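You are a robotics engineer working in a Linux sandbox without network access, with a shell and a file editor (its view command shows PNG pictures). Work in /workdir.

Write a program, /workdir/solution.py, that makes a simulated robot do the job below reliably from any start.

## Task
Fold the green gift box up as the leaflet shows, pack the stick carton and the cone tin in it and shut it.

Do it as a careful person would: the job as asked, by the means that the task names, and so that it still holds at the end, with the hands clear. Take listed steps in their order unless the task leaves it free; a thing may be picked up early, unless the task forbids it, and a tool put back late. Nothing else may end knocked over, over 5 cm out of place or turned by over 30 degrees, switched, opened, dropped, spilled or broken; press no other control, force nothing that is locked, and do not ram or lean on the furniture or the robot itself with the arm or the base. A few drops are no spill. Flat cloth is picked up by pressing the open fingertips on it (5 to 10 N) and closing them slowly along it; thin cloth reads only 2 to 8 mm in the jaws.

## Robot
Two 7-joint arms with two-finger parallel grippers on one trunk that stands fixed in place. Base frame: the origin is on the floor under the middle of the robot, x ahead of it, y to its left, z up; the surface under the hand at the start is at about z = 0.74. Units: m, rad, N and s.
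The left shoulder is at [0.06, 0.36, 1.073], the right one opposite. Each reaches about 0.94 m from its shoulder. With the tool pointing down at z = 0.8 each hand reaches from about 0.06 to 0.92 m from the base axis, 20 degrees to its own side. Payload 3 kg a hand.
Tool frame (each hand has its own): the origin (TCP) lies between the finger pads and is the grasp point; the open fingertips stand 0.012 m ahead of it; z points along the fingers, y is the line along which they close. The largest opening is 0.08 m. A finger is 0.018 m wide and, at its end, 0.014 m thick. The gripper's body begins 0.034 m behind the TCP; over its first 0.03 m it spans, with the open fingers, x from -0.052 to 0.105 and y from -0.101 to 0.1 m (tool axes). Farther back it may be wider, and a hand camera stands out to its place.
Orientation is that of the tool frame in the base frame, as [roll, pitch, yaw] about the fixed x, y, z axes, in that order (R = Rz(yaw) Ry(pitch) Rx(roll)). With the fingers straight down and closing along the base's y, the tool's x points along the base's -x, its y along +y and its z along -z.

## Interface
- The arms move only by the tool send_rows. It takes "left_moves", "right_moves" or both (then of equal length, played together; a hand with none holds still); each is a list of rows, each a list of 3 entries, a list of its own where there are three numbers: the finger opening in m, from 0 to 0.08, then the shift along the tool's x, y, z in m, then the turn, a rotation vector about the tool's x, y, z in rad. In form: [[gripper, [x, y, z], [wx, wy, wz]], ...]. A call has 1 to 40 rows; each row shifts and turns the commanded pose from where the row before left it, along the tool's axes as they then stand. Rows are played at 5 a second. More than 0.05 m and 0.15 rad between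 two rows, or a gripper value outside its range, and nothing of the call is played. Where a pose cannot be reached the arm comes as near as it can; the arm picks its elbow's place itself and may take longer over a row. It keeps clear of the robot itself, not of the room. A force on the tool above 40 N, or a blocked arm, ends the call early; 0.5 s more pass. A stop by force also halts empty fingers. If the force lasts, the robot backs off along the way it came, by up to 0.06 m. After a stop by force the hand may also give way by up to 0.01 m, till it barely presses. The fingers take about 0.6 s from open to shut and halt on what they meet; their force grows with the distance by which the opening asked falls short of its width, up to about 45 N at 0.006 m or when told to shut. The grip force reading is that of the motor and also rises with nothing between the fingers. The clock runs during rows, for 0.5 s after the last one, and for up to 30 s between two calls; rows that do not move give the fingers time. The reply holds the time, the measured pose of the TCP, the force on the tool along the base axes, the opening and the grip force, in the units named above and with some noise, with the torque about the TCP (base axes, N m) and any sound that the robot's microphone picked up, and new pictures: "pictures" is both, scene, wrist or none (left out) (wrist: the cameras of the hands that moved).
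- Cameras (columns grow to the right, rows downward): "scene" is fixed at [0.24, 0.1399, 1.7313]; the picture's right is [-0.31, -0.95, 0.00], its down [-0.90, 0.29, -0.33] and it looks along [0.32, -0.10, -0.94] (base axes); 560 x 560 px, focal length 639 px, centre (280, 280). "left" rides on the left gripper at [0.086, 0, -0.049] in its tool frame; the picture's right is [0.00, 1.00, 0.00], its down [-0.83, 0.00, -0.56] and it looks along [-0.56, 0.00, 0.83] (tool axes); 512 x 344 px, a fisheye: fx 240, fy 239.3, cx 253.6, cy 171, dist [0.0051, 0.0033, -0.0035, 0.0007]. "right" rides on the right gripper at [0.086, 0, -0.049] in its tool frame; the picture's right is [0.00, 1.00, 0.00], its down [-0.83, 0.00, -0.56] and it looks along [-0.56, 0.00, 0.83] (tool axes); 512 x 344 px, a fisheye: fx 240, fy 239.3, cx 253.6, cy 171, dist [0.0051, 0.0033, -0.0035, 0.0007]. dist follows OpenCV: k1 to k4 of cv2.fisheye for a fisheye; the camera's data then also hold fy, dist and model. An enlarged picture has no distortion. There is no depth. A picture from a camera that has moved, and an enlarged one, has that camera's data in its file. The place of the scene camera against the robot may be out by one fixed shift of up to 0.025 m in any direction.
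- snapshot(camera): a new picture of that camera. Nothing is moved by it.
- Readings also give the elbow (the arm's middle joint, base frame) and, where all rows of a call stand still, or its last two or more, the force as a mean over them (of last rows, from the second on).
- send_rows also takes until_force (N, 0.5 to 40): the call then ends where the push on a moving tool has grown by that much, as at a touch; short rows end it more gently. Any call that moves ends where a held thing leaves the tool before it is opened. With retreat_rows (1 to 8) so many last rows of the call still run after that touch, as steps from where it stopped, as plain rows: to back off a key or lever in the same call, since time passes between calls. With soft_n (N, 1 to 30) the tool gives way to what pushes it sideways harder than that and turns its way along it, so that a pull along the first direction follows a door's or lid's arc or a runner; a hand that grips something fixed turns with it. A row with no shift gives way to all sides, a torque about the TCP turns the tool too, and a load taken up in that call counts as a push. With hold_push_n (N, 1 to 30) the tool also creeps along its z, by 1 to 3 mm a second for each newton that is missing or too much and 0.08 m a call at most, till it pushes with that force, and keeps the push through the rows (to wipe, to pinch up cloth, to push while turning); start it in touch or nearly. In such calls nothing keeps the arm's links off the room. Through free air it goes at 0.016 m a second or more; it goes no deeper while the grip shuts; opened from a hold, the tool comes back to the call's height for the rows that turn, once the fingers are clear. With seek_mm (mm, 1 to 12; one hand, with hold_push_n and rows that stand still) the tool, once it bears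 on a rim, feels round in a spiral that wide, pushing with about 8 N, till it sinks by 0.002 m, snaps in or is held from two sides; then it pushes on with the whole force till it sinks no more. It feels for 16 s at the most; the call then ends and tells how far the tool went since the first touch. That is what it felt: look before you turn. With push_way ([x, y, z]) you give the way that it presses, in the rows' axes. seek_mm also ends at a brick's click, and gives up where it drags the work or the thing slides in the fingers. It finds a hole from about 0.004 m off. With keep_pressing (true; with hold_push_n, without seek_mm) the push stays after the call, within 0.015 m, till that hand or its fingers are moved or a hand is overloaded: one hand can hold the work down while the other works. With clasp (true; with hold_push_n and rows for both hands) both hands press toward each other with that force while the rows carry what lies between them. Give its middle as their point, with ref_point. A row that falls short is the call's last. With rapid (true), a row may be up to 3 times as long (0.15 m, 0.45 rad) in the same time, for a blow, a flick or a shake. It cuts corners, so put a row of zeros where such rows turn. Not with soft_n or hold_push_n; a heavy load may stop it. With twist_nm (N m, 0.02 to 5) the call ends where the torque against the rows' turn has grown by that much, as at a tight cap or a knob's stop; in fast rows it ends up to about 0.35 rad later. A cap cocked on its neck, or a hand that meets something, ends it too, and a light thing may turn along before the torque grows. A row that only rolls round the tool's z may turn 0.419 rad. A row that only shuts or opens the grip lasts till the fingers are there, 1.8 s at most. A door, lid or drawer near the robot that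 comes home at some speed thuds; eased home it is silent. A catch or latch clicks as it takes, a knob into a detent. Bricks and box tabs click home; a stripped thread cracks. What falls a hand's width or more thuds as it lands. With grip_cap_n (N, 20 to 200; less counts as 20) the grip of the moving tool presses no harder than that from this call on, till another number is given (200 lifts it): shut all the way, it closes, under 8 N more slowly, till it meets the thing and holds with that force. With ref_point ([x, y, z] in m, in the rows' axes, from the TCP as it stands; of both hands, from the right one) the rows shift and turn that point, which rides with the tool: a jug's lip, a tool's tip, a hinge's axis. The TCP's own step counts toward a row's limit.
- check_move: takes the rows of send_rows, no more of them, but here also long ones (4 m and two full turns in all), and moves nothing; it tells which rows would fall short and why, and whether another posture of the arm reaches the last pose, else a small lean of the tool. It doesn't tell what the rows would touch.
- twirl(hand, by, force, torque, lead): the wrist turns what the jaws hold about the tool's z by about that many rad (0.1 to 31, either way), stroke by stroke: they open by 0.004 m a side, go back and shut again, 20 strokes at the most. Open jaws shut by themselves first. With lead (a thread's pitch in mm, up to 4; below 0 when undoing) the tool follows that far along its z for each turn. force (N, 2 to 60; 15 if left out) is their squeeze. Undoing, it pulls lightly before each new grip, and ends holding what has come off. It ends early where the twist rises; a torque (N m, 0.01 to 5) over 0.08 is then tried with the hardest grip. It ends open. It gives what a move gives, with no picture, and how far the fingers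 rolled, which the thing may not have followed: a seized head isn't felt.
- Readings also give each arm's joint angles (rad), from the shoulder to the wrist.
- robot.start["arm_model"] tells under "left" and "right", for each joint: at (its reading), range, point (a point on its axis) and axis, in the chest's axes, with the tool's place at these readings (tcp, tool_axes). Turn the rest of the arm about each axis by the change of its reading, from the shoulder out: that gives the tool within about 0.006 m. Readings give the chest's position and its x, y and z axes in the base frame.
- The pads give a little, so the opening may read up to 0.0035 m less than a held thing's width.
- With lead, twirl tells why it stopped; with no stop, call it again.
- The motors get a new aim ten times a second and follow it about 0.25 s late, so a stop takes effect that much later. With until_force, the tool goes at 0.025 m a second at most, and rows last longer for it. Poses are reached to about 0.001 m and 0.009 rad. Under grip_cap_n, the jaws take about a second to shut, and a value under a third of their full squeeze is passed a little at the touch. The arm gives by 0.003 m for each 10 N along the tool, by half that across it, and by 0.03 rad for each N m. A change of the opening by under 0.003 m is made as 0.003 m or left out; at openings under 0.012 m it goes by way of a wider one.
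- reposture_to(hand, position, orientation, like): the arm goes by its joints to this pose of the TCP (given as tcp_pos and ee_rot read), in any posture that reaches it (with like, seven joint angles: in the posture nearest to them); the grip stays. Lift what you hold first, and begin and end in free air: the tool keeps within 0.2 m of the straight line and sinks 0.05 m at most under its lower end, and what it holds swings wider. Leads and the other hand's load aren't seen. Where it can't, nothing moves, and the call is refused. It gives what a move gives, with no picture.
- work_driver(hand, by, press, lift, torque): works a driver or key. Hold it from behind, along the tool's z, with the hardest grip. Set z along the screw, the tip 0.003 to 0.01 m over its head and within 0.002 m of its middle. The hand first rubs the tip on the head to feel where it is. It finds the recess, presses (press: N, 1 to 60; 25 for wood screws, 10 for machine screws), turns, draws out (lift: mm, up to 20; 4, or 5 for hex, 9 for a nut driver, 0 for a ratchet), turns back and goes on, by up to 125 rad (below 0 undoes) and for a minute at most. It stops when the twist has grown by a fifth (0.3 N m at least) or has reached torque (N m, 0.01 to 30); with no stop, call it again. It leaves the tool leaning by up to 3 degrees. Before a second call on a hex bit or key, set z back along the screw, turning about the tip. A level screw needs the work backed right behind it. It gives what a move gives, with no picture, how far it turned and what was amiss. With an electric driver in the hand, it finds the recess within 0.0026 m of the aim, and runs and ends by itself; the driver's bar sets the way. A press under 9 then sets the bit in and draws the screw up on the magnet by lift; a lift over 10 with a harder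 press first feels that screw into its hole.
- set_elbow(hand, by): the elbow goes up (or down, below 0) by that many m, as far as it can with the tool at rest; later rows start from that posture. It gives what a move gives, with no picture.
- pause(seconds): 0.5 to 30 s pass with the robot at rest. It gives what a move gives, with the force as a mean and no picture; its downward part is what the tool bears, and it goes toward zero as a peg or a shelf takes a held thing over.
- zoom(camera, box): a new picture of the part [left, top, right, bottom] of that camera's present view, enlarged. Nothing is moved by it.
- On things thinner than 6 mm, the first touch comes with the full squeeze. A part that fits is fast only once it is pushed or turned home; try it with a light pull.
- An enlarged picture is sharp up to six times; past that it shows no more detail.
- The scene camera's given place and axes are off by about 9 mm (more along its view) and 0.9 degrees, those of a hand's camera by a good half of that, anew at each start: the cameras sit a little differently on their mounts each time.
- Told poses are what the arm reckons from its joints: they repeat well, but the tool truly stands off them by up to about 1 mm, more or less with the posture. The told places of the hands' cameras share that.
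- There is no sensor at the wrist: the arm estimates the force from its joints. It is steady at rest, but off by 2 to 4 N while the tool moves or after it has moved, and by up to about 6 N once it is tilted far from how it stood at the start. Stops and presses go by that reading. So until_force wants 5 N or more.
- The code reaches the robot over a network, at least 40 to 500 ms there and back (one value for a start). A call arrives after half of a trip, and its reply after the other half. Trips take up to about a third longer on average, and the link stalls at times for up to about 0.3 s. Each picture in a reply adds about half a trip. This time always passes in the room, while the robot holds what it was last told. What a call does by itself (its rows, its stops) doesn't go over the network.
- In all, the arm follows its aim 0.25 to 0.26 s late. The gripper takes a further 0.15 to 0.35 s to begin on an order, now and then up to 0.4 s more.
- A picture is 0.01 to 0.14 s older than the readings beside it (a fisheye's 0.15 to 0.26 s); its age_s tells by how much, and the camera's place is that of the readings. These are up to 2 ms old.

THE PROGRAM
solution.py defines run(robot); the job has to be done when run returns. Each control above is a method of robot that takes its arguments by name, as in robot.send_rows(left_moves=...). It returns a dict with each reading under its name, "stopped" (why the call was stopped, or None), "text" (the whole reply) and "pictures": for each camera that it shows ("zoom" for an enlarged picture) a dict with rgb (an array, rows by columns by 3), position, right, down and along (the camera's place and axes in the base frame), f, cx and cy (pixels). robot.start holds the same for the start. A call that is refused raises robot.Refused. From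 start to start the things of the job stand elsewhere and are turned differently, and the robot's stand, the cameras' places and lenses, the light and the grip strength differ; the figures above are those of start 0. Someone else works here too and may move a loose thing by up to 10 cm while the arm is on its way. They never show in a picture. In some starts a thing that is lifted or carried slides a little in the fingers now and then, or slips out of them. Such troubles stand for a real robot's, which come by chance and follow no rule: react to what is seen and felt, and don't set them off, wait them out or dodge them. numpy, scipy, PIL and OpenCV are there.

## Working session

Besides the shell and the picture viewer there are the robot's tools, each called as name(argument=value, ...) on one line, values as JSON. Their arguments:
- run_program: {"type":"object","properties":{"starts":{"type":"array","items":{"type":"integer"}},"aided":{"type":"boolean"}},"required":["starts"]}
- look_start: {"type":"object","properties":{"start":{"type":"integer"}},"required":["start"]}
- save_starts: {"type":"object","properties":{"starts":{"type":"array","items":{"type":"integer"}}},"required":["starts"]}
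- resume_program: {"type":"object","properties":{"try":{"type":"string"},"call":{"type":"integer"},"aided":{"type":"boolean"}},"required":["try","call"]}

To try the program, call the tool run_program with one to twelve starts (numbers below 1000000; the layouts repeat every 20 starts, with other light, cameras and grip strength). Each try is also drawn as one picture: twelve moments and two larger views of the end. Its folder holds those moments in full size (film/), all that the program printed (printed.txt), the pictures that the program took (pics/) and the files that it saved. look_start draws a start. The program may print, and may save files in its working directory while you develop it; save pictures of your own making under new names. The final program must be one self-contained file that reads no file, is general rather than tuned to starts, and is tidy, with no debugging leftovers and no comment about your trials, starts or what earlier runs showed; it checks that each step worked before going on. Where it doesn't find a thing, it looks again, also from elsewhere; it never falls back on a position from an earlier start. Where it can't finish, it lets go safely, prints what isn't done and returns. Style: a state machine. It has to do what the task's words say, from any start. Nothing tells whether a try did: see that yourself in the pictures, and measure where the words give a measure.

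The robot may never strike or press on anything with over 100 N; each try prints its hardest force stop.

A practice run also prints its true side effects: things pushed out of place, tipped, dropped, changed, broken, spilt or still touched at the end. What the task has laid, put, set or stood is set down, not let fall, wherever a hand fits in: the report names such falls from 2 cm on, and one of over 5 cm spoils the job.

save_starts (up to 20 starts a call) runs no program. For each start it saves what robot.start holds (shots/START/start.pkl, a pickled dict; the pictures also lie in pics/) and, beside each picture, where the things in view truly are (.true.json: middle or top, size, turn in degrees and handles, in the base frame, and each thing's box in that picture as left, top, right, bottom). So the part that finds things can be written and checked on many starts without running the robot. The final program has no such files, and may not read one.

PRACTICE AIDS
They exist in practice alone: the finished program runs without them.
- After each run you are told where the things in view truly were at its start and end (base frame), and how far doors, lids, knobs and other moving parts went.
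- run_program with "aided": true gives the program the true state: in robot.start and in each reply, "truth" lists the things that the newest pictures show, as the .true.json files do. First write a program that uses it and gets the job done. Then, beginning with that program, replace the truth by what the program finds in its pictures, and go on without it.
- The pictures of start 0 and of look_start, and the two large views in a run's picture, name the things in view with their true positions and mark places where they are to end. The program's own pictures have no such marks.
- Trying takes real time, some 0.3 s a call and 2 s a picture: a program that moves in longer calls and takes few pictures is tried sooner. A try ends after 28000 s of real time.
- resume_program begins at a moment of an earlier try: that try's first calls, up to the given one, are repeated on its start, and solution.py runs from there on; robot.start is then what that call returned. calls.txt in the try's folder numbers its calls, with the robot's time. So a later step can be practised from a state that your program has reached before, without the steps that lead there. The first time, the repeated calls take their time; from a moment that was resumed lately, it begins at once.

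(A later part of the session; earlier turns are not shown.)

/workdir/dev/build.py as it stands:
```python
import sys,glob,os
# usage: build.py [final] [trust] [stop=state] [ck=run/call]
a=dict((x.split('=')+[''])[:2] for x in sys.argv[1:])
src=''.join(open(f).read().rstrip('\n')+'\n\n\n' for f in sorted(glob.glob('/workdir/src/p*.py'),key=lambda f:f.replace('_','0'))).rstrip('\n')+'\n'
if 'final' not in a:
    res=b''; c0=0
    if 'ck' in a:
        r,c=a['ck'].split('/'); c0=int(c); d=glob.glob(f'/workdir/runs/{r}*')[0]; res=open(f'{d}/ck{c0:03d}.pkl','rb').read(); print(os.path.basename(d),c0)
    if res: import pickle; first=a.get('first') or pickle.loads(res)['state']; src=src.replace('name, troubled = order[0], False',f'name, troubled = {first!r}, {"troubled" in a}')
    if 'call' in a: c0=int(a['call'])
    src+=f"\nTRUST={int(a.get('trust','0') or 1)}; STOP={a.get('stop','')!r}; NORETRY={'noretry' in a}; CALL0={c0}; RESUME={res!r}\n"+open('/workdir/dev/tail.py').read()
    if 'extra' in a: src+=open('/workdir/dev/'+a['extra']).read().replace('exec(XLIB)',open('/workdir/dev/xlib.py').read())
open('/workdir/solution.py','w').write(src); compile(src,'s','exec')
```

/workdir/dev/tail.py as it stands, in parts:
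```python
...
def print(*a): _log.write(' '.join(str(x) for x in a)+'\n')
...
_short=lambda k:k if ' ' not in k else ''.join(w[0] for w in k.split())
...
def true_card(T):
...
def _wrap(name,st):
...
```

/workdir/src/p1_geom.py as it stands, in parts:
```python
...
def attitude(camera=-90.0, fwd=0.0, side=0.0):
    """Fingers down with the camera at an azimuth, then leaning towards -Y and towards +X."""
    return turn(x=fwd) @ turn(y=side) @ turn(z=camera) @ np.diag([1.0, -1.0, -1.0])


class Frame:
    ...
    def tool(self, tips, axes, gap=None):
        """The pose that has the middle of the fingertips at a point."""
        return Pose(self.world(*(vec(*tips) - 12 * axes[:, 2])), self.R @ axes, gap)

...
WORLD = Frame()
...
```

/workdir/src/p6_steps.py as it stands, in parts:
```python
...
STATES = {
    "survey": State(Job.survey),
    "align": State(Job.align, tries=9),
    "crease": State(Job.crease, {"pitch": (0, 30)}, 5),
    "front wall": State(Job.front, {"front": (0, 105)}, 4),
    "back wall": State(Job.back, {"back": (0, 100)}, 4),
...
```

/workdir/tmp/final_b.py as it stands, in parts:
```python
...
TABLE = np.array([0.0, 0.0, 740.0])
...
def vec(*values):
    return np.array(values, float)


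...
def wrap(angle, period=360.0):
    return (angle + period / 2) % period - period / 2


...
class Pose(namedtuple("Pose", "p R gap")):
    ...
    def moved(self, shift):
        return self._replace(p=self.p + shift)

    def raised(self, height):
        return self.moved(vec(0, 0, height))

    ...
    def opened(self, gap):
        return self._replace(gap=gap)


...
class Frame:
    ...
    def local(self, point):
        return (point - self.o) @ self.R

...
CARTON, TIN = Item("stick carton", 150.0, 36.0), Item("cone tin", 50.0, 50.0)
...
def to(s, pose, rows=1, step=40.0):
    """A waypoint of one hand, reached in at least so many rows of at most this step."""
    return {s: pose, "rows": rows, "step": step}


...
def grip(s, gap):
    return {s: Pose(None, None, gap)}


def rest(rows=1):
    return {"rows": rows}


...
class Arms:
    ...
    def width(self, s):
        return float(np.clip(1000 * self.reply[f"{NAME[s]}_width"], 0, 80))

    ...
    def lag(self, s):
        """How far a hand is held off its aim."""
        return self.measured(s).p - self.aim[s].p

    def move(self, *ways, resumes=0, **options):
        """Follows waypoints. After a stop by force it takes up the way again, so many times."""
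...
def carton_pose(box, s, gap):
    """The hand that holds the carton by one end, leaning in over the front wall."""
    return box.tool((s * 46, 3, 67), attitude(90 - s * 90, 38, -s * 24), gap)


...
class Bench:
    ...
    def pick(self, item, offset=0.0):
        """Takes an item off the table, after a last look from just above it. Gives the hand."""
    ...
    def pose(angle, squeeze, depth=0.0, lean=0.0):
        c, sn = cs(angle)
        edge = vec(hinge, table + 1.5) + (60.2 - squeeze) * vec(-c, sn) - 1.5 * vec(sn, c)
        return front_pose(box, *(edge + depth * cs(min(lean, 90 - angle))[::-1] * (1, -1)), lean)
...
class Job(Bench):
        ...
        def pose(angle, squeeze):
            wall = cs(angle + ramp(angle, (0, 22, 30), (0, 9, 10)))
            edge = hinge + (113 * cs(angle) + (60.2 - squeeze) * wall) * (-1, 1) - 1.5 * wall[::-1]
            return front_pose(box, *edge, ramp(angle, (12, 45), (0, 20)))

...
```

```bash
cd /workdir && cat > dev/opt_carton.py <<'EOF'
import numpy as np
from scipy.optimize import differential_evolution
exec(open('/workdir/src/p1_geom.py').read())
def boxes(w):
    h=w/2; o={'body':(-19.5,19.5,-101,101,-110,-34),'nub':(-52,-28,-16,16,-85,-43),'cam':(76,106,-14,14,-80,-46),'grip':(-24,24,-88,88,-158,-110)}
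    for s,n in ((1,'+'),(-1,'-')):
        a=sorted((s*h,s*(h+14))); o['tip'+n]=(-9,9,a[0],a[1],-6,12)
        a=sorted((s*(h+8),s*(h+19))); o['mid'+n]=(-10,10,a[0],a[1],-20,-6)
        a=sorted((s*(h+5),s*(h+24))); o['up'+n]=(-10.5,10.5,a[0],a[1],-34,-20)
    return o
g=lambda a,b,st=3:np.arange(a,b+.1,st)
W={'front':np.array([(x,-56.5,z) for x in g(-105,105) for z in (61.5,55,45,35)]),
   'side':np.array([(x,y,62) for x in (-108,-102,102,108) for y in g(-56,56)]),
   'lid':np.array([(x,56.5,z) for x in g(-140,140,5) for z in g(30,220,4)])}
def clearance(pose,gap):
    out={}
    for n,pts in W.items():
        q=(pts-pose.p)@pose.R
        for k,b in boxes(gap).items():
            b=np.array(b).reshape(3,2); d=np.abs(q-b.mean(1))-(b[:,1]-b[:,0])/2
            out[n+'/'+k]=(np.linalg.norm(np.maximum(d,0),axis=1)+np.minimum(d.max(1),0)).min()-1.5
    return out
def show(tag,pose,gap=44): print(tag,pose.p.round(1),sorted((round(float(v),1),k) for k,v in clearance(pose,gap).items())[:4])
if __name__=='__main__':
    show('now',WORLD.tool((46,3,67),attitude(0,38,-24)))
    for side in (0,-8,-16):
      for m in (1.5,):
        f=lambda v:WORLD.tool((46,v[0],v[1]),attitude(0,v[2],side))
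        r=differential_evolution(lambda v:f(v).p[2]+10*max(0,m-min(clearance(f(v),44).values())),[(-20,30),(30,75),(20,60)],seed=1,maxiter=25,popsize=10,tol=1e-3,polish=False)
        show(f'side {side} m {m} {r.x.round(1)}',f(r.x))
EOF
time python3 dev/opt_carton.py
```

```text
now [41.1 -3.7 75.6] [(-3.9, 'lid/body'), (0.4, 'front/body'), (2.8, 'front/up+'), (7.8, 'front/mid+')]
side 0 m 1.5 [-3.8 62.6 34.5] [ 46.  -10.6  72.5] [(1.5, 'front/mid+'), (1.6, 'front/up+'), (1.6, 'lid/body'), (11.5, 'front/tip+')]
side -8 m 1.5 [-4.7 64.3 35. ] [ 44.3 -11.5  74.1] [(1.5, 'lid/body'), (1.6, 'front/mid+'), (1.6, 'front/up+'), (10.2, 'front/tip+')]
side -16 m 1.5 [ 3.9 67.2 41.5] [42.7 -3.7 75.9] [(1.5, 'front/up+'), (1.6, 'front/body'), (1.6, 'lid/body'), (6.9, 'front/mid+')]
real	0m9.992s
user	0m9.827s
sys	0m0.133s
```

```bash
cd /workdir && cat > dev/x_carton.py <<'EOF'
def _tell(self,tag):
    spy=self.arms.robot; spy.T={}; [spy.snapshot(camera=c) for c in('scene','left','right')]
    T=spy.T.get('stick carton'); s=self._s
    print(tag,T and (self.box.local(1000*vec(*T['centre'])-TABLE),T.get('tilt'),round(wrap(T['yaw']-self.box.yaw,180))),'lag',self.arms.lag(s),'w %.1f'%self.arms.width(s),{_short(k):round(float(v),1) for k,v in true_card(spy.T).items() if k in('x','y','yaw','pitch','lid')})
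def pack_carton(self):
    arms = self.arms
    self._s = s = self.pick(CARTON, 60)
    box = self.box
    spot = carton_pose(box, s, 0)
    above = spot.moved(box.R @ (0, -20, 110))
    arms.move(to(s, arms.aim[s].raised(140)), to(s, box.tool((s * 200, -60, 200), attitude(90 - s * 90, 10))), to(s, above), to(s, spot.raised(30)),rest())
    _tell(self,'30 above')
    arms.move(to(s, spot, 6), rest()); _tell(self,'spot')
    arms.load=None
    arms.move(grip(s, 44), rest(2)); _tell(self,'open')
    arms.move(to(s, above.opened(44), step=30), grip_cap_n=200); _tell(self,'away')
    raise Stop
STATES['carton']=_wrap('carton',STATES['carton']._replace(action=pack_carton))
EOF
grep -n '"carton":' src/p6_steps.py; python3 dev/build.py ck=125_start201/243 extra=x_carton.py && echo built
```

```text
546:    "carton": State(Job.pack_carton, tries=5, retry="inspection"),
125_start201 243
built
```

resume_program(try="runs/125_start201", call=243, aided=true)

```text
start 201: the program ran to its end; ended at 610 s after 21 calls; force stops 0; side effects: stick carton was let fall 4 cm into its place; picture: runs/128_start201/film.png
truly, at the start (base frame, m): green gift box middle [0.554, -0.129, 0.741], turned 35.0 degrees; stick carton middle [0.483, 0.324, 0.749], turned 51.0 degrees; green gift box inside top [0.552, -0.126, 0.743], turned 35.0 degrees; cone tin middle [0.446, -0.395, 0.749], turned 155.0 degrees; green gift box left front ear middle [0.496, -0.273, 0.741], turned to -0.0 degrees (shut 90.0, open 0.0); green gift box right lid wing middle [0.554, 0.081, 0.741], turned to 0.0 degrees (shut 90.0, open 0.0); green gift box front wall middle [0.604, -0.2, 0.741], turned to 0.0 degrees (shut 90.0, open 0.0); green gift box left outer wall middle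 [0.44, -0.208, 0.741], turned to -0.0 degrees (shut 90.0, open 0.0); green gift box right back ear middle [0.612, 0.015, 0.741], turned to 0.0 degrees (shut 90.0, open 0.0); green gift box left wall top middle [0.412, -0.228, 0.741], turned to 0.0 degrees (shut 90.0, open 0.0); green gift box tuck flap middle [0.409, 0.08, 0.741], turned to -0.0 degrees (shut 90.0, open 0.0); green gift box left inner wall middle [0.385, -0.247, 0.741], turned to 0.0 degrees (shut 90.0, open 0.0); green gift box lid middle [0.456, 0.013, 0.741], turned to -0.0 degrees (shut 90.0, open 0.0); green gift box back wall middle [0.504, -0.057, 0.741], turned to -0.0 degrees (shut 90.0, open 0.0); green gift box right wall top middle [0.696, -0.031, 0.741], turned to 0.0 degrees (shut 90.0, open 0.0); green gift box right front ear middle [0.71, -0.125, 0.741], turned to -0.0 degrees (shut 90.0, open 0.0)
truly, at the end (base frame, m): green gift box middle [0.478, 0.06, 0.741], turned -89.0 degrees; stick carton middle [0.497, 0.061, 0.752], turned -75.0 degrees; green gift box inside top [0.482, 0.06, 0.743], turned -89.0 degrees; cone tin middle [0.457, 0.019, 0.752], turned 111.0 degrees; green gift box tuck flap middle [0.534, 0.061, 0.939], turned to -0.0 degrees (shut 90.0, open 0.0); green gift box lid middle [0.535, 0.061, 0.857], turned to 0.5 degrees (shut 90.0, open 0.0); green gift box left lid wing middle [0.533, 0.18, 0.858], turned to 0.0 degrees (shut 90.0, open 0.0); green gift box left wall top middle [0.476, 0.165, 0.803], turned to 87.9 degrees (shut 90.0, open 0.0); green gift box front wall middle [0.421, 0.059, 0.772], turned to 89.3 degrees (shut 90.0, open 0.0); green gift box left inner wall middle [0.477, 0.161, 0.773], turned to 91.4 degrees (shut 90.0, open 0.0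); green gift box left front ear middle [0.445, 0.165, 0.771], turned to 89.5 degrees (shut 90.0, open 0.0); green gift box left outer wall middle [0.476, 0.168, 0.772], turned to 89.5 degrees (shut 90.0, open 0.0); green gift box back wall middle [0.535, 0.061, 0.772], turned to 89.6 degrees (shut 90.0, open 0.0); green gift box right lid wing middle [0.536, -0.059, 0.858], turned to 0.1 degrees (shut 90.0, open 0.0); green gift box right wall top middle [0.479, -0.045, 0.803], turned to 89.3 degrees (shut 90.0, open 0.0); green gift box right inner wall middle [0.479, -0.041, 0.773], turned to 90.0 degrees (shut 90.0, open 0.0)
truly, parts that move: green gift box left front ear turns from 90 (shut) to 0 (open) degrees: -0 at the start, -0 to 90 on the way, 89.5 at the end; green gift box right lid wing turns from 90 (shut) to 0 (open) degrees: 0 at the start, 0 to 0.1 on the way, 0.1 at the end; green gift box front wall turns from 90 (shut) to 0 (open) degrees: 0 at the start, 0 to 89.3 on the way, 89.3 at the end; green gift box left outer wall turns from 90 (shut) to 0 (open) degrees: -0 at the start, -0 to 90.4 on the way, 89.5 at the end; green gift box right back ear turns from 90 (shut) to 0 (open) degrees: 0 at the start, 0 to 90 on the way, 89.5 at the end; green gift box left wall top turns from 90 (shut) to 0 (open) degrees: 0 at the start, 0 to 89.1 on the way, 87.9 at the end; green gift box tuck flap turns from 90 (shut) to 0 (open) degrees: -0 at the start, -0.7 to 1.4 on the way, -0 at the end; green gift box left inner wall turns from 90 (shut) to 0 (open) degrees: 0 at the start, 0 to 111.5 on the way, 91.4 at the end
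```

```bash
cd /workdir; cat runs/128_start201/log.txt
```

```text
== carton #243 588s
30 above (array([ 6.9, 16.7, 78. ]), 44, 15) lag [-0.8 -0.1  0.5] w 35.0 {'lid': 0.5, 'x': 477.6, 'y': 60.0, 'yaw': -89.2}
spot (array([ 6.9, 16.7, 48. ]), 44, 15) lag [-1.1 -0.  -0.1] w 35.0 {'lid': 0.5, 'x': 477.6, 'y': 60.0, 'yaw': -89.2}
open (array([-1. , 18.8, 12. ]), 0, 14) lag [-1.1 -0.1 -0. ] w 44.0 {'lid': 0.5, 'x': 477.6, 'y': 60.0, 'yaw': -89.2}
away (array([-1. , 18.8, 12. ]), 0, 14) lag [-0.6  0.3 -0.3] w 44.0 {'lid': 0.5, 'x': 477.6, 'y': 60.0, 'yaw': -89.2}
END
```

```bash
cd /workdir && cp tmp/final_b.py solution.py; head -5 runs/127_start236/calls.txt; for s in 222 227 233 235 236 239; do echo "== $s"; grep -n -i "stop\|force\|slip" runs/127_start$s/calls.txt | cut -c1-220 | head -12; done; grep -n "met something" -B14 -A6 src/p3_arms.py
```

```text
1 2.1 s send_rows
2 2.3 s snapshot
3 2.6 s snapshot
4 13.3 s send_rows
5 13.5 s snapshot
== 222
== 227
== 233
== 235
== 236
== 239
96-                self.aim = {s: self.measured(s).opened(told[s].gap) if f"{NAME[s]} hand out of reach" in text
97-                            else told[s] for s in NAME}
98-                shortfalls += bool(short)
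99-                if shortfalls > 8 or any(np.linalg.norm(self.aim[s].p - told[s].p) > 15 for s in NAME):
100-                    raise Trouble("a pose was out of reach")
101-                path = rows_between(self.aim, path[:1]) + path[1:] if short else path
102-                continue
103-            self.aim, hands = {s: self.measured(s).opened(told[s].gap) for s in NAME}, list(NAME)
104-            if "left the tool" not in stop[0]:
105-                resumes -= 1
106-            elif self.load:
107-                self.load = None
108-                raise Trouble("an item slipped from the fingers")
109-            if resumes < 0:
110:                raise Trouble("a hand met something")
111-            holds = [to(s, told[s], step=2) for s in NAME if s not in movers]
112-            path = rows_between(self.aim, [*holds, {**told, "step": 2.0}]) + path
113-
114-    def work(self, *ways, **options):
115-        """The same in touch with the card, where a brief jolt is no reason to give up."""
116-        self.move(*ways, resumes=4, **options)
--
121-                for a, b in zip(poses, poses[1:])]
122-
123-    def reposture(self, s, pose):
124-        """Goes to a pose with the wrist well bent and the elbow up."""
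125-        try:
126-            self.reply = self.robot.reposture_to(
127-                hand=NAME[s], position=((pose.p - self.offset[s] + TABLE) / 1000).tolist(),
128-                orientation=Rotation.from_matrix(pose.R).as_euler("xyz").tolist(),
129-                like=[0.1, 0.3, 0.0, 2.3, 0.0, 0.5, 0.1 - np.radians(outward_turn(s, pose))])
130-        except self.robot.Refused:
131-            self.move(to(s, pose))
132-            return
133-        if self.reply["stopped"]:
134-            self.aim = {h: self.measured(h).opened(self.aim[h].gap) for h in NAME}
135:            raise Trouble("a hand met something")
136-        self.aim = {**self.aim, s: pose.opened(self.aim[s].gap)}
137-
138-    def wait(self, seconds):
139-        self.robot.pause(seconds=seconds)
140-
141-    def views(self, *sides):
```

```bash
cd /workdir && sed -n 1,175p src/p6_steps.py
```

```text
# ---------------------------------------------------------------- the steps

def front_edge_arc(box, hinge, table):
    """Poses in which the left fingers bear on the front wall's edge while it swings up."""
    def pose(angle, squeeze, depth=0.0, lean=0.0):
        c, sn = cs(angle)
        edge = vec(hinge, table + 1.5) + (60.2 - squeeze) * vec(-c, sn) - 1.5 * vec(sn, c)
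        return front_pose(box, *(edge + depth * cs(min(lean, 90 - angle))[::-1] * (1, -1)), lean)
    return pose


class Job(Bench):
    """The states. Each begins and ends with the hands free and checks its result."""

    def check(self, state, least):
        """Makes sure that the folds of a state stand at least at an angle."""
        self.look(*NAME, scan=STATES[state].folds)
        for name in STATES[state].folds:
            self.require(name, least)

    def draw_near(self):
        """Brings a box that has been pushed away back within the hands' reach."""
        if not self.stands_at(self.second_place(), 35):
            self.release_front(LEFT, self.hold_front(LEFT))
            self.overlook(*NAME)
            self.look(*NAME)

    def survey(self):
        """Finds the card, the items and the table, and measures how the hands' cameras sit."""
        arms, aside = self.arms, vec(*((0, 0, 0), (40, -30, 30), (-30, 30, 60))[self.tries["survey"] % 3 - 1])
        arms.move(both(lambda s: survey_pose(s, 400, -s * 210, 290, fwd=-15).moved(aside)))
        views = arms.views(*NAME)
        card = search_card(views, {"x": 520, "y": 0, "yaw": 0}, 350, 180)
        card = fit_card(views, card, {"x": 30, "y": 30, "yaw": 10})
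        x, y, _ = frame_of(card).world(0, 60, 0).clip((420, -150, 0), (580, 80, 0))
        for ahead, apart, outward, fwd, side in ((30, 190, 165, 12, 8), (0, 170, 90, 0, -10), (-50, 170, 0, -10, 5)):
            arms.move({s: survey_pose(s, x + ahead, y - s * apart, 190, outward, fwd, side).moved(aside / 2)
                       for s in NAME})
            views += arms.views(*NAME)
        self.card = calibrate(views, card)
        doubt = {"x": 3, "y": 3, "yaw": 1}
        if min(agreement([view], fit_card([view], self.card, doubt, (5, 3))) for view in views) < 0.6:
            raise Trouble("the flat card was not seen clearly")
        self.desk = map_desk(views, self.card)
        for s in NAME:
            arms.correct(s, vec(self.card[s, 6], self.card[s, 7], 0))
        self.note_items(views)

    def needed_room(self):
        """The part of the table that the card and the fingers will still sweep."""
        flat = "front" not in self.card
        first, second = self.first_place() if flat else self.box, self.second_place()
        busy = footprint(second, (-370, -70), (370, 70)) | footprint(second, (-250, -200), (250, 100))
        for t in np.linspace(0, 1, 5):
            busy |= footprint(Frame(*(first.o + t * (second.o - first.o))[:2], -90), (-245, -125), (245, 70))
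        if flat:
            path, sense = next_slide(self.box, first, self.desk)
            if sense < 0:
                path += next_slide(path[-1], first, self.desk)[0]
            for frame in path[::3] + [first]:
                busy |= grown(under_card(frame) | footprint(frame, (-195, 110), (195, 145)), 12)
        return busy

    def clear_room(self):
        """Puts aside the items that lie in the way; tells whether there were any."""
        for item in (CARTON, TIN):
            if item not in self.items:
                self.search_item(item)
        busy = self.needed_room()
        in_way = [item for item, frame in self.items.items() if (busy & under_item(item, frame)).any()]
        for item in in_way:
            self.park(item, busy)
        return bool(in_way)

    def make_room(self):
        """Looks where the items lie now, and puts them aside if need be."""
        self.note_items(self.look(*NAME))
        if self.clear_room():
            self.look(*NAME)

    def align(self):
        """Slides the flat card, by the notches beside its wings, to where both hands can work on it."""
        arms, goal = self.arms, self.first_place()
        self.clear_room()
        path, sense = next_slide(self.box, goal, self.desk)
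        swing = wrap(path[-1].yaw - path[0].yaw)

        def strain(s, camera):
            turned = outward_turn(s, path[0].hand((0, 0, 0), camera))
            return max(abs(turned - 65), abs(turned + s * swing - 65))

        camera = {s: min((-90, 90), key=lambda c: strain(s, c)) for s in NAME}

        def notch(frame, out, z):
            return lambda s: notch_pose(frame, s, sense * s, camera[s], out, z[s] if isinstance(z, dict) else z)

        arms.move(both(notch(path[0], 33, 150)), both(notch(path[0], 33, 90)))
        self.note_items(self.look(*NAME))
        box = self.box
        if not self.stands_at(path[0], 15):
            raise Trouble("the card was moved")
        path = slide_path(box, path[-1], self.desk)
        arms.move(both(notch(box, 33, 12)))
        table = self.touch_table(lambda s, z: notch(box, 33, z)(s), NAME)
        z = {s: table[s] + 0.7 for s in NAME}
        arms.work(both(notch(box, 33, z)), both(notch(box, 0, z), step=8),
                  *(both(notch(frame, 0, z), step=11) for frame in path[1:]), rest(),
                  both(notch(path[-1], 13, 2.5), 2), both(notch(path[-1], 30, 130)))
        self.card.update(x=path[-1].o[0], y=path[-1].o[1], yaw=path[-1].yaw)
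        self.note_items(self.look(*NAME))
        self.overlook(*NAME)
        off = abs(vec(*goal.local(self.box.o)[:2], wrap(self.box.yaw - goal.yaw)))
        if (off > vec(15, 10, 4) * (0.85 + 0.15 * self.tries["align"])).any():  # the notches have some play
            return "align"

    def feel_front_edge(self, table):
        """Pushes the left fingers against the front wall's edge; notes how far back it truly lies."""
        arms, box = self.arms, self.box
        arms.work(to(LEFT, front_pose(box, -120.7, table + 0.4)))
        for push in (3, 6):
            arms.work(to(LEFT, front_pose(box, push - 116.7, table), step=1.2), rest())
            resisted = -arms.lag(LEFT) @ box.R[:, 1]
            if resisted > 1.5:
                self.edge_error = push - resisted
                return
        raise Trouble("the front edge was not felt")

    def reach_front(self, y, lean):
        """Pins the card with the right hand and brings the left one to the table before it."""
        arms, box = self.arms, self.box
        if outward_turn(RIGHT, arms.aim[RIGHT]) < 150:
            arms.move({RIGHT: box.hand((140, y + 30, 150), 10, gap=70), LEFT: front_pose(box, -140, 130)})
        arms.move({RIGHT: pin_pose(box, y, lean).raised(65), LEFT: front_pose(box, -140, 80)})
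        self.look(*NAME)
        if not self.stands_at(box, 15):
            raise Trouble("the card was moved")
        self.pin(RIGHT, pin_pose(self.box, y, lean), 11, -4)
        self.expect({"back": self.card.get("back", 0) + self.card.pop("pitch", 0)}, 3)
        self.slack.pop("pitch", None)
        arms.move(to(LEFT, front_pose(self.box, -135, 50)))
        self.look(LEFT)
        box = self.box
        arms.move(to(LEFT, front_pose(box, -123, 14)))
        return self.touch_table(lambda s, z: front_pose(box, -122, z), [LEFT])[LEFT] - 0.1

    def crease(self):
        """Creases the back hinge by tipping the base up, so that the lid's end will stand off the table."""
        arms = self.arms
        if self.card.get("pitch", 0) > 9:
            self.expect({"back": 0, "front": 0}, 2)
            return "front wall"
        if not self.stands_at(self.first_place(), 24):
            return "align"
        self.make_room()
        table = self.reach_front(70, 25)
        self.feel_front_edge(table)
        box, hinge = self.box, vec(56.5 + self.edge_error, table + 1.5)

        def pose(angle, squeeze):
            wall = cs(angle + ramp(angle, (0, 22, 30), (0, 9, 10)))
            edge = hinge + (113 * cs(angle) + (60.2 - squeeze) * wall) * (-1, 1) - 1.5 * wall[::-1]
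            return front_pose(box, *edge, ramp(angle, (12, 45), (0, 20)))

        angles = (0, 0.3, 0.8, 1.5, 2.5, 4, 6, 8, 10, 12.5, 15, 17.5, 20, 22.5, 25, 28, 31, 34, 37, 40, 44, 48, 52)
        arms.work(*through(LEFT, (pose(a, ramp(a, (0, 8), (3, 4.3))) for a in angles)), rest(6),
                  *through(LEFT, (pose(44, 2), pose(36, 0), pose(28, -6), front_pose(box, -135, 90, 10))))
        self.unpin(RIGHT, pin_pose(box, 70, 25), 60)
        self.expect({"pitch": 16}, 3)
        self.expect({"back": 0, "front": 0}, 2)
        self.check("crease", 9)

    def front(self):
        """Raises the front wall, in two pushes, and overbends it till it stays upright."""
        arms = self.arms
        table = self.reach_front(14, 26)
```

```bash
cd /workdir && sed -n 60,96p src/p3_arms.py; python3 dev/build.py stop=crease && echo built
```

```text
        self.aim = {s: self.measured(s) for s in NAME}
        self.load = None

    def correct(self, s, offset):
        """Notes by how much a hand truly stands off the place that its arm tells."""
        self.aim = {**self.aim, s: self.aim[s].moved(offset - self.offset[s])}
        self.offset[s] = offset

    def measured(self, s):
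        axes = Rotation.from_euler("xyz", self.reply[f"{NAME[s]}_ee_rot"]).as_matrix()
        return Pose(1000 * vec(*self.reply[f"{NAME[s]}_tcp_pos"]) - TABLE + self.offset[s], axes, self.width(s))

    def width(self, s):
        return float(np.clip(1000 * self.reply[f"{NAME[s]}_width"], 0, 80))

    def joints(self, s):
        return vec(*self.reply[f"{NAME[s]}_joint angles"])

    def lag(self, s):
        """How far a hand is held off its aim."""
        return self.measured(s).p - self.aim[s].p

    def move(self, *ways, resumes=0, **options):
        """Follows waypoints. After a stop by force it takes up the way again, so many times."""
        movers = hands = [s for s in NAME if any(s in way for way in ways)] or [LEFT]
        path, shortfalls = rows_between(self.aim, ways), 0
        while path:
            batch = path[:40]
            self.reply = self.robot.send_rows(**{f"{NAME[s]}_moves": self._rows(s, batch) for s in hands}, **options)
            text = self.reply["text"]
            self.clicks += "".join(re.findall(r"heard:.*", text)).count("click")
            stop = re.search(r"(?:stopped|ended) \D*(\d+).*", text)
            short = re.search(r"out of reach\D*(\d+)", text)
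            row = int(np.clip(int((stop or short)[1]), 1, len(batch))) if stop or short else len(batch)
            told, path = batch[row - 1], path[row:]
            if not stop:
                self.aim = {s: self.measured(s).opened(told[s].gap) if f"{NAME[s]} hand out of reach" in text
built
```

run_program(starts=[235,236], aided=true)

```text
start 235: the program ran to its end; ended at 92 s after 51 calls; force stops 0; side effects: none; picture: runs/129_start235/film.png
truly, at the start (base frame, m): green gift box middle [0.448, 0.072, 0.741], turned -85.0 degrees; stick carton middle [0.54, 0.356, 0.749], turned -57.0 degrees; green gift box inside top [0.452, 0.072, 0.743], turned -85.0 degrees; cone tin middle [0.543, -0.303, 0.749], turned 52.0 degrees; green gift box right back ear middle [0.544, -0.051, 0.741], turned to 0.0 degrees (shut 90.0, open 0.0); green gift box right inner wall middle [0.465, -0.134, 0.741], turned to 0.0 degrees (shut 90.0, open 0.0); green gift box right wall top middle [0.462, -0.101, 0.741], turned to 0.0 degrees (shut 90.0, open 0.0); green gift box left lid wing middle [0.611, 0.205, 0.741], turned to 0.0 degrees (shut 90.0, open 0.0); green gift box right outer wall middle [0.46, -0.067, 0.741], turned to -0.0 degrees (shut 90.0, open 0.0); green gift box left back ear middle [0.523, 0.208, 0.741], turned to 0.0 degrees (shut 90.0, open 0.0); green gift box right lid wing middle [0.631, -0.033, 0.741], turned to 0.0 degrees (shut 90.0, open 0.0); green gift box left inner wall middle [0.432, 0.277, 0.741], turned to 0.0 degrees (shut 90.0, open 0.0); green gift box left wall top middle [0.434, 0.244, 0.741], turned to 0.0 degrees (shut 90.0, open 0.0); green gift box left outer wall middle [0.437, 0.21, 0.741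], turned to -0.0 degrees (shut 90.0, open 0.0); green gift box right front ear middle [0.374, -0.065, 0.741], turned to -0.0 degrees (shut 90.0, open 0.0); green gift box lid middle [0.62, 0.086, 0.741], turned to -0.0 degrees (shut 90.0, open 0.0)
truly, at the end (base frame, m): green gift box middle [0.424, -0.03, 0.742], turned -92.0 degrees; stick carton middle [0.584, 0.402, 0.749], turned -90.0 degrees; green gift box inside top [0.428, -0.031, 0.743], turned -92.0 degrees; cone tin middle [0.542, -0.352, 0.749], turned 52.0 degrees; green gift box left inner wall middle [0.432, 0.176, 0.742], turned to -0.0 degrees (shut 90.0, open 0.0); green gift box right inner wall middle [0.415, -0.236, 0.742], turned to 0.0 degrees (shut 90.0, open 0.0); green gift box left wall top middle [0.431, 0.142, 0.742], turned to 0.0 degrees (shut 90.0, open 0.0); green gift box right wall top middle [0.416, -0.203, 0.742], turned to 0.0 degrees (shut 90.0, open 0.0); green gift box left outer wall middle [0.43, 0.109, 0.742], turned to 0.0 degrees (shut 90.0, open 0.0); green gift box right outer wall middle [0.418, -0.169, 0.742], turned to -0.0 degrees (shut 90.0, open 0.0); green gift box left front ear middle [0.344, 0.103, 0.742], turned to 0.1 degrees (shut 90.0, open 0.0); green gift box right front ear middle [0.332, -0.156, 0.742], turned to 0.1 degrees (shut 90.0, open 0.0); green gift box left back ear middle [0.515, 0.096, 0.742], turned to -0.0 degrees (shut 90.0, open 0.0); green gift box right back ear middle [0.504, -0.164, 0.742], turned to 0.1 degrees (shut 90.0, open 0.0); green gift box left lid wing middle [0.602, 0.082, 0.742], turned to 0.0 degrees (shut 90.0, open 0.0); green gift box right lid wing middle [0.591, -0.157, 0.742], turned to 0.0 degrees (shut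 90.0, open 0.0)
truly, parts that move: green gift box right back ear turns from 90 (shut) to 0 (open) degrees: 0 at the start, 0 to 0.1 on the way, 0.1 at the end; green gift box right inner wall turns from 90 (shut) to 0 (open) degrees: 0 at the start, 0 to 0 on the way, 0 at the end; green gift box right wall top turns from 90 (shut) to 0 (open) degrees: 0 at the start, 0 to 0 on the way, 0 at the end; green gift box left lid wing turns from 90 (shut) to 0 (open) degrees: 0 at the start, 0 to 0 on the way, 0 at the end; green gift box right outer wall turns from 90 (shut) to 0 (open) degrees: -0 at the start, -0 to -0 on the way, -0 at the end; green gift box left back ear turns from 90 (shut) to 0 (open) degrees: 0 at the start, 0 to 0 on the way, -0 at the end; green gift box right lid wing turns from 90 (shut) to 0 (open) degrees: 0 at the start, 0 to 0.1 on the way, 0 at the end; green gift box left inner wall turns from 90 (shut) to 0 (open) degrees: 0 at the start, 0 to 0 on the way, -0 at the end

start 236: the program ran to its end; ended at 99 s after 45 calls; force stops 0; side effects: none; picture: runs/129_start236/film.png
truly, at the start (base frame, m): green gift box middle [0.51, -0.069, 0.741], turned 120.0 degrees; stick carton middle [0.38, 0.267, 0.749], turned 148.0 degrees; green gift box inside top [0.506, -0.071, 0.743], turned 120.0 degrees; cone tin middle [0.474, -0.43, 0.749], turned 76.0 degrees; green gift box left inner wall middle [0.613, -0.247, 0.741], turned to 0.0 degrees (shut 90.0, open 0.0); green gift box left wall top middle [0.597, -0.218, 0.741], turned to 0.0 degrees (shut 90.0, open 0.0); green gift box left back ear middle [0.501, -0.224, 0.741], turned to 0.0 degrees (shut 90.0, open 0.0); green gift box left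 outer wall middle [0.58, -0.189, 0.741], turned to -0.0 degrees (shut 90.0, open 0.0); green gift box left lid wing middle [0.42, -0.259, 0.741], turned to 0.0 degrees (shut 90.0, open 0.0); green gift box left front ear middle [0.649, -0.138, 0.741], turned to -0.0 degrees (shut 90.0, open 0.0); green gift box right front ear middle [0.519, 0.086, 0.741], turned to -0.0 degrees (shut 90.0, open 0.0); green gift box back wall middle [0.434, -0.113, 0.741], turned to -0.0 degrees (shut 90.0, open 0.0); leaflet middle [0.812, -0.118, 0.873], turned -89.0 degrees; green gift box front wall middle [0.585, -0.025, 0.741], turned to 0.0 degrees (shut 90.0, open 0.0); green gift box lid middle [0.361, -0.156, 0.741], turned to -0.0 degrees (shut 90.0, open 0.0); green gift box right outer wall middle [0.44, 0.051, 0.741], turned to -0.0 degrees (shut 90.0, open 0.0)
truly, at the end (base frame, m): green gift box middle [0.388, -0.006, 0.742], turned -94.0 degrees; stick carton middle [0.38, 0.403, 0.749], turned 90.0 degrees; green gift box inside top [0.392, -0.006, 0.743], turned -94.0 degrees; cone tin middle [0.474, -0.43, 0.749], turned 76.0 degrees; green gift box right inner wall middle [0.375, -0.212, 0.742], turned to 0.0 degrees (shut 90.0, open 0.0); green gift box left inner wall middle [0.401, 0.2, 0.742], turned to 0.0 degrees (shut 90.0, open 0.0); green gift box right wall top middle [0.377, -0.178, 0.742], turned to 0.0 degrees (shut 90.0, open 0.0); green gift box left wall top middle [0.399, 0.167, 0.742], turned to 0.0 degrees (shut 90.0, open 0.0); green gift box right outer wall middle [0.379, -0.145, 0.742], turned to 0.0 degrees (shut 90.0, open 0.0); green gift box left outer wall middle [0.397, 0.133, 0.742], turned to 0.0 degrees (shut 90.0, open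 0.0); green gift box right back ear middle [0.465, -0.141, 0.742], turned to 0.2 degrees (shut 90.0, open 0.0); green gift box left back ear middle [0.482, 0.118, 0.742], turned to 0.1 degrees (shut 90.0, open 0.0); green gift box right front ear middle [0.294, -0.13, 0.742], turned to 0.2 degrees (shut 90.0, open 0.0); green gift box left front ear middle [0.311, 0.129, 0.742], turned to 0.1 degrees (shut 90.0, open 0.0); green gift box right lid wing middle [0.553, -0.136, 0.742], turned to 0.0 degrees (shut 90.0, open 0.0); green gift box left lid wing middle [0.568, 0.102, 0.742], turned to 0.2 degrees (shut 90.0, open 0.0)
truly, parts that move: green gift box left inner wall turns from 90 (shut) to 0 (open) degrees: 0 at the start, 0 to 0 on the way, 0 at the end; green gift box left wall top turns from 90 (shut) to 0 (open) degrees: 0 at the start, 0 to 0 on the way, 0 at the end; green gift box left back ear turns from 90 (shut) to 0 (open) degrees: 0 at the start, 0 to 0.1 on the way, 0.1 at the end; green gift box left outer wall turns from 90 (shut) to 0 (open) degrees: -0 at the start, -0 to -0 on the way, 0 at the end; green gift box left lid wing turns from 90 (shut) to 0 (open) degrees: 0 at the start, 0 to 0.2 on the way, 0.2 at the end; green gift box left front ear turns from 90 (shut) to 0 (open) degrees: -0 at the start, -0 to 0.1 on the way, 0.1 at the end; green gift box right front ear turns from 90 (shut) to 0 (open) degrees: -0 at the start, -0 to 0.2 on the way, 0.2 at the end; green gift box back wall turns from 90 (shut) to 0 (open) degrees: -0 at the start, -0 to -0 on the way, -0 at the end
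```

```bash
cd /workdir && cat runs/129_start235/log.txt | cut -c1-330; echo; cat runs/129_start236/log.txt | cut -c1-330; sed -n 255,275p src/p5_job.py
```

```text
== survey #0 0s
== align #12 18s
  desk [ 348.  -588.   819.3  133.5] card [449.3  70.8 -85.4] {'stick carton': (array([541., 354.]), -57), 'cone tin': (array([ 542., -302.]), 45)} [ 2.9 -3.2 -0.2 -0.2  0.2 -0.8 -0.4  0.4 -0.3] [ 1.2  0.6 -0.9 -0.1  0.2  0.6  0.4 -0.4  0. ]
  look #35 59s ag 0.97 at [450.   71.8 -85.4] cpu 0.3 err [0.2 1.6] 0.1 
  look #40 70s ag 0.94 at [426.3 -26.8 -92.5] cpu 0.3 err [0.3 1.7] -0.1 
== align #42 76s
  look #45 79s ag 0.97 at [426.5 -26.3 -92.5] cpu 0.3 err [-0.2  1.9] -0.1 
  look #50 88s ag 0.94 at [425.  -30.6 -92.5] cpu 0.2 err [0.2 1.4] -0.1 
END

== survey #0 0s
== align #12 19s
  desk [ 249.  -687.   721.9 -121.5] card [510.  -68.7 120.4] {'stick carton': (array([380., 267.]), -32), 'cone tin': (array([ 475., -430.]), 45)} [-1.1 -1.   3.1 -0.2  0.1  0.1 -1.4 -0.2 -0.1] [-3.6  0.  -5.   0.5  0.3  0.1  1.4  0.2  0. ]
  look #25 47s ag 0.93 at [509.4 -68.5 120.4] cpu 0.3 err [0.5 0.1] 0.3 
  look #31 64s ag 0.96 at [443.5 104.1 188.2] cpu 0.3 err [-0.1  0.1] 0.2 
== align #34 72s
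  look #37 76s ag 0.97 at [443.5 104.  188.1] cpu 0.3 err [-0.2  0. ] 0.2 
  look #43 92s ag 0.97 at [389.2  -6.2 266.6] cpu 0.3 err [0.2 1.3] 0.3 
END
        spot = min(options, key=lambda option: option[0])[1]
        s = self.pick(item)
        taken = self.arms.load[1]
        outward = wrap(s * (spot.yaw - 180) - 45, 180) + 45 if item is CARTON else outward_turn(s, taken)
        self.set_down(WORLD.hand((*spot.o[:2], 9), 180 + s * outward, gap=0))
        self.items[item] = spot
        self.note_items(self.arms.views(s), [item])
        self.overlook(s)

    def first_place(self):
        """Where the front and back walls are raised: the front edge well on the table or well off it."""
        edge = self.desk.edge
        return Frame(max(385, edge + (145 if edge < 285 else 80)), ramp(edge, (300, 380), (-20, -60)), -90)

    def second_place(self):
        """Where the rest is done."""
        return Frame(max(min(480, self.desk.foot - 240), self.desk.edge + 85), 60, -90)
```

```bash
cd /workdir && cp tmp/final_b.py solution.py; for s in 235 236; do echo "== $s"; sed -n 12,62p runs/127_start$s/calls.txt | awk '{printf "%s:%s:%s ", $1,$2,substr($4,1,4)}'; echo; echo "-- replay"; sed -n 12,50p runs/129_start$s/calls.txt | awk '{printf "%s:%s:%s ", $1,$2,substr($4,1,4)}'; echo; done; grep -n "" runs/129_start235/moves.txt | cut -c1-75 | sed -n 5,26p; grep -n "def touch_table" -A26 src/p5_job.py
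```

```text
== 235
12:20.1:snap 13:29.6:send 14:29.7:snap 15:31.0:send 16:32.9:send 17:36.3:send 18:38.9:send 19:39.7:send 20:39.8:snap 21:40.0:snap 22:41.1:send 23:43.2:send 24:43.4:snap 25:44.8:send 26:44.9:snap 27:46.6:send 28:46.7:snap 29:48.1:send 30:50.1:send 31:53.2:send 32:56.4:send 33:58.2:send 34:59.6:send 35:59.7:snap 36:62.1:send 37:64.2:send 38:64.3:snap 39:65.6:send 40:67.6:send 41:70.4:send 42:73.0:send 43:74.6:send 44:76.1:send 45:76.2:snap 46:78.0:send 47:80.9:send 48:81.0:snap 49:81.2:snap 50:83.5:send 51:86.0:send 52:92.3:send 53:92.5:snap 54:92.6:snap 55:95.0:repo 56:97.6:send 57:100.6:send 58:100.7:snap 59:100.9:snap 60:103.1:send 61:105.6:send 62:109.6:send 
-- replay
12:17.8:snap 13:24.6:send 14:24.7:snap 15:26.0:send 16:28.0:send 17:31.0:send 18:34.2:send 19:36.0:send 20:37.4:send 21:37.6:snap 22:39.8:send 23:42.3:send 24:42.4:snap 25:43.6:send 26:45.6:send 27:48.5:send 28:51.1:send 29:52.7:send 30:54.1:send 31:54.2:snap 32:56.2:send 33:59.0:send 34:59.2:snap 35:59.4:snap 36:61.4:send 37:63.8:send 38:70.0:send 39:70.2:snap 40:70.3:snap 41:72.5:repo 42:75.8:send 43:78.8:send 44:78.9:snap 45:79.1:snap 46:81.9:send 47:84.3:send 48:88.3:send 49:88.5:snap 50:88.6:snap 
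== 236
12:21.4:snap 13:30.1:send 14:30.3:snap 15:31.9:send 16:34.0:send 17:37.4:send 18:41.2:send 19:43.4:send 20:44.9:send 21:45.1:snap 22:47.7:send 23:51.0:send 24:51.2:snap 25:51.5:snap 26:53.7:send 27:56.3:send 28:65.0:send 29:67.8:send 30:68.0:snap 31:68.3:snap 32:72.5:send 33:75.2:repo 34:76.5:repo 35:80.0:send 36:80.2:snap 37:80.5:snap 38:83.0:send 39:86.5:send 40:90.0:send 41:93.4:send 42:95.1:send 43:95.3:snap 44:95.6:snap 45:97.0:send 46:100.5:send 47:100.7:snap 48:101.0:snap 49:103.3:send 50:105.8:send 51:107.2:send 52:115.9:send 53:119.0:send 54:119.2:snap 55:119.5:snap 56:124.6:send 57:126.4:repo 58:128.2:repo 59:128.5:snap 60:128.8:snap 61:132.8:send 62:135.9:send 
-- replay
12:19.5:snap 13:26.2:send 14:26.4:snap 15:28.0:send 16:30.1:send 17:33.2:send 18:37.1:send 19:39.2:send 20:40.8:send 21:41.0:snap 22:43.6:send 23:46.9:send 24:47.1:snap 25:47.4:snap 26:49.5:send 27:52.0:send 28:60.8:send 29:63.6:send 30:63.9:snap 31:64.2:snap 32:68.3:send 33:71.1:repo 34:72.2:repo 35:75.8:send 36:76.0:snap 37:76.3:snap 38:78.2:send 39:80.7:send 40:89.5:send 41:91.7:send 42:91.9:snap 43:92.2:snap 44:97.0:send 45:98.9:repo 
5:#13 25s pick:1213 l [541. 354.  86.] e[-0.1  0.7  0.2] F[1. 2. 0.] w80.0 
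6:#15 26s pick:1226 l [541. 357.  37.] e[-0.3  0.8  0.4] F[ 2.  0. -1.] w80
7:#16 28s pick:1227 l [541. 357.  21.] e[-0.4  0.2 -0.1] F[0. 1. 1.] w80.0 
8:#17 31s pick:1228 l [541. 357.  21.] e[-0.4  0.1  0.1] F[0. 1. 1.] w34.9 
9:#18 34s set_down:1245 l [585. 402.  21.] e[-0.5 -0.   0.1] F[2. 1. 1.] w3
10:#19 36s put:1238 l [585. 402.  21.] e[-0.5 -0.   0.1] F[2. 1. 1.] w80.0 
11:#20 37s put:1239 l [585. 402. 141.] e[-0.6  0.2 -0.4] F[ 1.  1. -2.] w80
12:#22 40s overlook:1053 l [419. 322. 222.] e[-0.4  0.5 -0.3] F[ 3.  2. -1.
13:#23 42s pick:1213 l [419. 322. 222.] e[-0.5  0.5 -0.2] F[2. 2. 0.] w80.0
14:#25 44s pick:1226 l [419. 322. 222.] e[-0.5  0.3 -0.3] F[3. 3. 1.] w80.0
15:#26 46s pick:1227 l [419. 322. 222.] e[-0.2  0.4 -0.4] F[2. 3. 1.] w80.0
16:#27 48s pick:1228 l [419. 322. 222.] e[-0.3  0.4 -0.4] F[1. 2. 1.] w80.0
17:#28 51s set_down:1245 l [419. 322. 222.] e[-0.3  0.4 -0.4] F[3. 1. 0.] w
18:#29 53s put:1238 l [419. 322. 222.] e[-0.3  0.4 -0.4] F[3. 1. 0.] w80.0 
19:#30 54s put:1239 l [419. 322. 222.] e[-0.2  0.3 -0.4] F[1. 2. 0.] w80.0 
20:#32 56s overlook:1053 l [419. 322. 222.] e[-0.2  0.4 -0.4] F[ 2.  2. -1.
21:#33 59s align:1382 l [567. 255. 102.] e[0.3 0.5 0.1] F[2. 0. 0.] w0.0 j[
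22:#36 61s align:1388 l [567. 256.  24.] e[ 0.1  0.4 -0.1] F[ 1.  3. -1.] w
23:#37 64s touch_table:1089 l [567. 256.   9.] e[-0.3 -0.2  4.1] F[-2.  1. 
24:#38 70s align:1391 l [559. 127. 142.] e[-0.3  0.6  0. ] F[ 2.  2. -0.] w
25:#42 76s overlook:1053 l [427. 226. 222.] e[ 0.5  0.5 -0.2] F[1. 2. 2.] w
26:#43 79s align:1382 l [566. 141. 102.] e[ 0.8  0.8 -0.1] F[2. 2. 1.] w0.0
75:    def touch_table(self, pose_at, sides):
76-        """The height at which fingertips that come down meet the table; 0 where they are beyond its edge."""
77-        self.arms.work(*({s: pose_at(s, z) for s in sides} | rest(rows) for z, rows in ((10, 1), (2.5, 2), (-3, 5))),
78-                       rest())
79-        return {s: self.arms.lag(s)[2] - 3 if self.arms.lag(s)[2] > 1.2 else 0.0 for s in sides}
80-
81-    def pin(self, s, pose, depth, pull=0.0):
82-        """Presses the card to the table; `pull` is the force along Y that the hand will bear."""
83-        sink = unit((SHOULDER[s] - pose.p) * (1, 1, 0)) * (0.5, 0.28, 0) - UP
84-        brace = self.box.R @ vec(0, pull, 0) * (0.42, 0.3, 0)
85-        self.arms.work(to(s, pose.raised(10)), to(s, pose.raised(2.5), 2), to(s, pose, 2),
86-                       to(s, pose.moved(2.5 * sink), 2), to(s, pose.moved(depth * sink + brace), 3), rest(2))
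87-        if not depth - 2.2 < self.arms.lag(s)[2] < depth + 4:
88-            raise Trouble("the fingertips did not land on the card")
89-
90-    def unpin(self, s, pose, height):
91-        self.arms.work(to(s, pose.raised(3), 3), to(s, pose.raised(3 + height)))
92-
93-    def pinch(self, s, thickness):
94-        self.arms.work(grip(s, 0), rest(3))
95-        if abs(self.arms.width(s) - thickness) > 1.8:
96-            raise Trouble("the fingers missed the card")
97-
98-    def hold_front(self, s):
99-        """Takes the front wall, draws the box to where the hands can reach its sides and presses it down."""
100-        box, goal = self.box, self.second_place()
101-        self.arms.move(to(s, box.hand((s * 150, -70, 140), -90 + s * 90, side=s * 15, gap=40)),
```

```bash
cd /workdir && ls runs/127_start236/film runs/127_start235/film | tr '\n' ' '; ls runs/127_start236/pics | sed -n 20,60p | tr '\n' ' '; echo; ls runs/127_start235/pics | sed -n 20,40p | tr '\n' ' '; grep -n "" runs/129_start236/moves.txt | cut -c1-230 | sed -n 17,24p
```

```text
runs/127_start235/film: 00_0s.png 01_36s.png 02_62s.png 03_84s.png 04_110s.png 05_139s.png 06_202s.png 07_275s.png 08_346s.png 09_434s.png 10_538s.png 11_643s.png  runs/127_start236/film: 00_0s.png 01_37s.png 02_65s.png 03_93s.png 04_125s.png 05_157s.png 06_221s.png 07_298s.png 08_370s.png 09_462s.png 10_578s.png 11_681s.png 013_left.png 014_right.json 014_right.png 017_left.json 017_left.png 026_left.json 026_left.png 030_left.json 030_left.png 031_right.json 031_right.png 038_left.json 038_left.png 039_right.json 039_right.png 046_left.json 046_left.png 047_right.json 047_right.png 055_left.json 055_left.png 056_right.json 056_right.png 060_left.json 060_left.png 061_right.json 061_right.png 069_left.json 069_left.png 070_right.json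 070_right.png 075_left.json 075_left.png 076_right.json 076_right.png 080_left.json 080_left.png 081_right.json 081_right.png 085_left.json 085_left.png 
013_left.png 014_right.json 014_right.png 017_left.json 017_left.png 024_left.json 024_left.png 025_right.json 025_right.png 029_left.json 029_left.png 031_left.json 031_left.png 033_left.json 033_left.png 042_left.json 042_left.png 046_right.json 046_right.png 055_right.json 055_right.png 17:#32 68s overlook:1053 l [477. 340. 222.] e[ 0.3  0.5 -0.9] F[-1.  1.  0.] w79.9 j[ 1.1 -0.4 -1.1  2.6 -0.2  0.8 -1.2] r [ 390. -157.  222.] e[-0.4  1.2 -0. ] F[ 2. -0.  0.] w79.9 j[ 0.3 -0.4  0.3  2.8  0.5  0.6 -0.8]
18:#35 76s align:1382 l [634.  -2. 102.] e[ 0.3  0.  -0.5] F[-1.  0.  0.] w0.0 j[ 0.4  0.7  0.2  1.7 -0.2  0.8 -0.8] r [290. -51. 102.] e[ 0.1  0.2 -0.3] F[2. 1. 1.] w0.0 j[ 0.5  0.   0.4  2.8 -0.1  0.3 -0.7]
19:#38 78s align:1388 l [634.  -2.  24.] e[-0.3 -0.8  0.3] F[-1. -1.  2.] w0.0 j[ 0.4  0.8  0.2  1.6 -0.2  0.7 -0.8] r [290. -51.  24.] e[-0.4 -0.3  0.3] F[-1. -0.  2.] w0.0 j[ 0.7  0.3  0.2  2.7 -0.5  0.1 -0.4]
20:#39 81s touch_table:1089 l [634.  -2.   9.] e[ 0.3 -0.2  3.3] F[-3.  2.  6.] w0.0 j[ 0.4  0.9  0.2  1.6 -0.2  0.7 -0.8] r [290. -51.   9.] e[-0.1 -0.2  3.7] F[-2. -1. 12.] w0.0 j[ 0.7  0.4  0.1  2.7 -0.5  0.1 -0.4]
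21:#41 92s align:1391 l [525. 151. 142.] e[-0.2  0.3  0.5] F[1. 1. 0.] w0.0 j[ 0.6  0.2 -0.2  2.4  0.1  0.6  0.4] r [ 525. -191.  142.] e[-0.6  0.8  0.2] F[ 1. -1.  1.] w0.0 j[-0.5  0.2  0.8  2.4 -0.3  0.6 -2.6]
22:#44 97s overlook:1053 l [420. 246. 222.] e[ 0.5 -0.1  0.6] F[0. 0. 0.] w79.5 j[ 0.6 -0.4 -0.4  2.8  0.1  0.7 -1. ] r [ 390. -258.  222.] e[ 0.4  0.5 -0.3] F[-0. -3.  0.] w79.9 j[-0.5 -0.6  0.8  2.8  0.8  0.9 -1.4]
```

```bash
cd /workdir && python3 -c "
from PIL import Image
import glob
fs=['runs/127_start236/film/03_93s.png','runs/127_start236/pics/038_left.png','runs/127_start236/pics/046_left.png','runs/127_start235/pics/017_left.png','runs/127_start235/pics/024_left.png','runs/127_start235/pics/029_left.png']
im=Image.new('RGB',(1536,800))
for i,f in enumerate(fs):
    a=Image.open(f).convert('RGB'); a.thumbnail((512,400)); im.paste(a,(i%3*512,i//3*400))
im.save('tmp/v236.png')"
```

```text
(no output)
```

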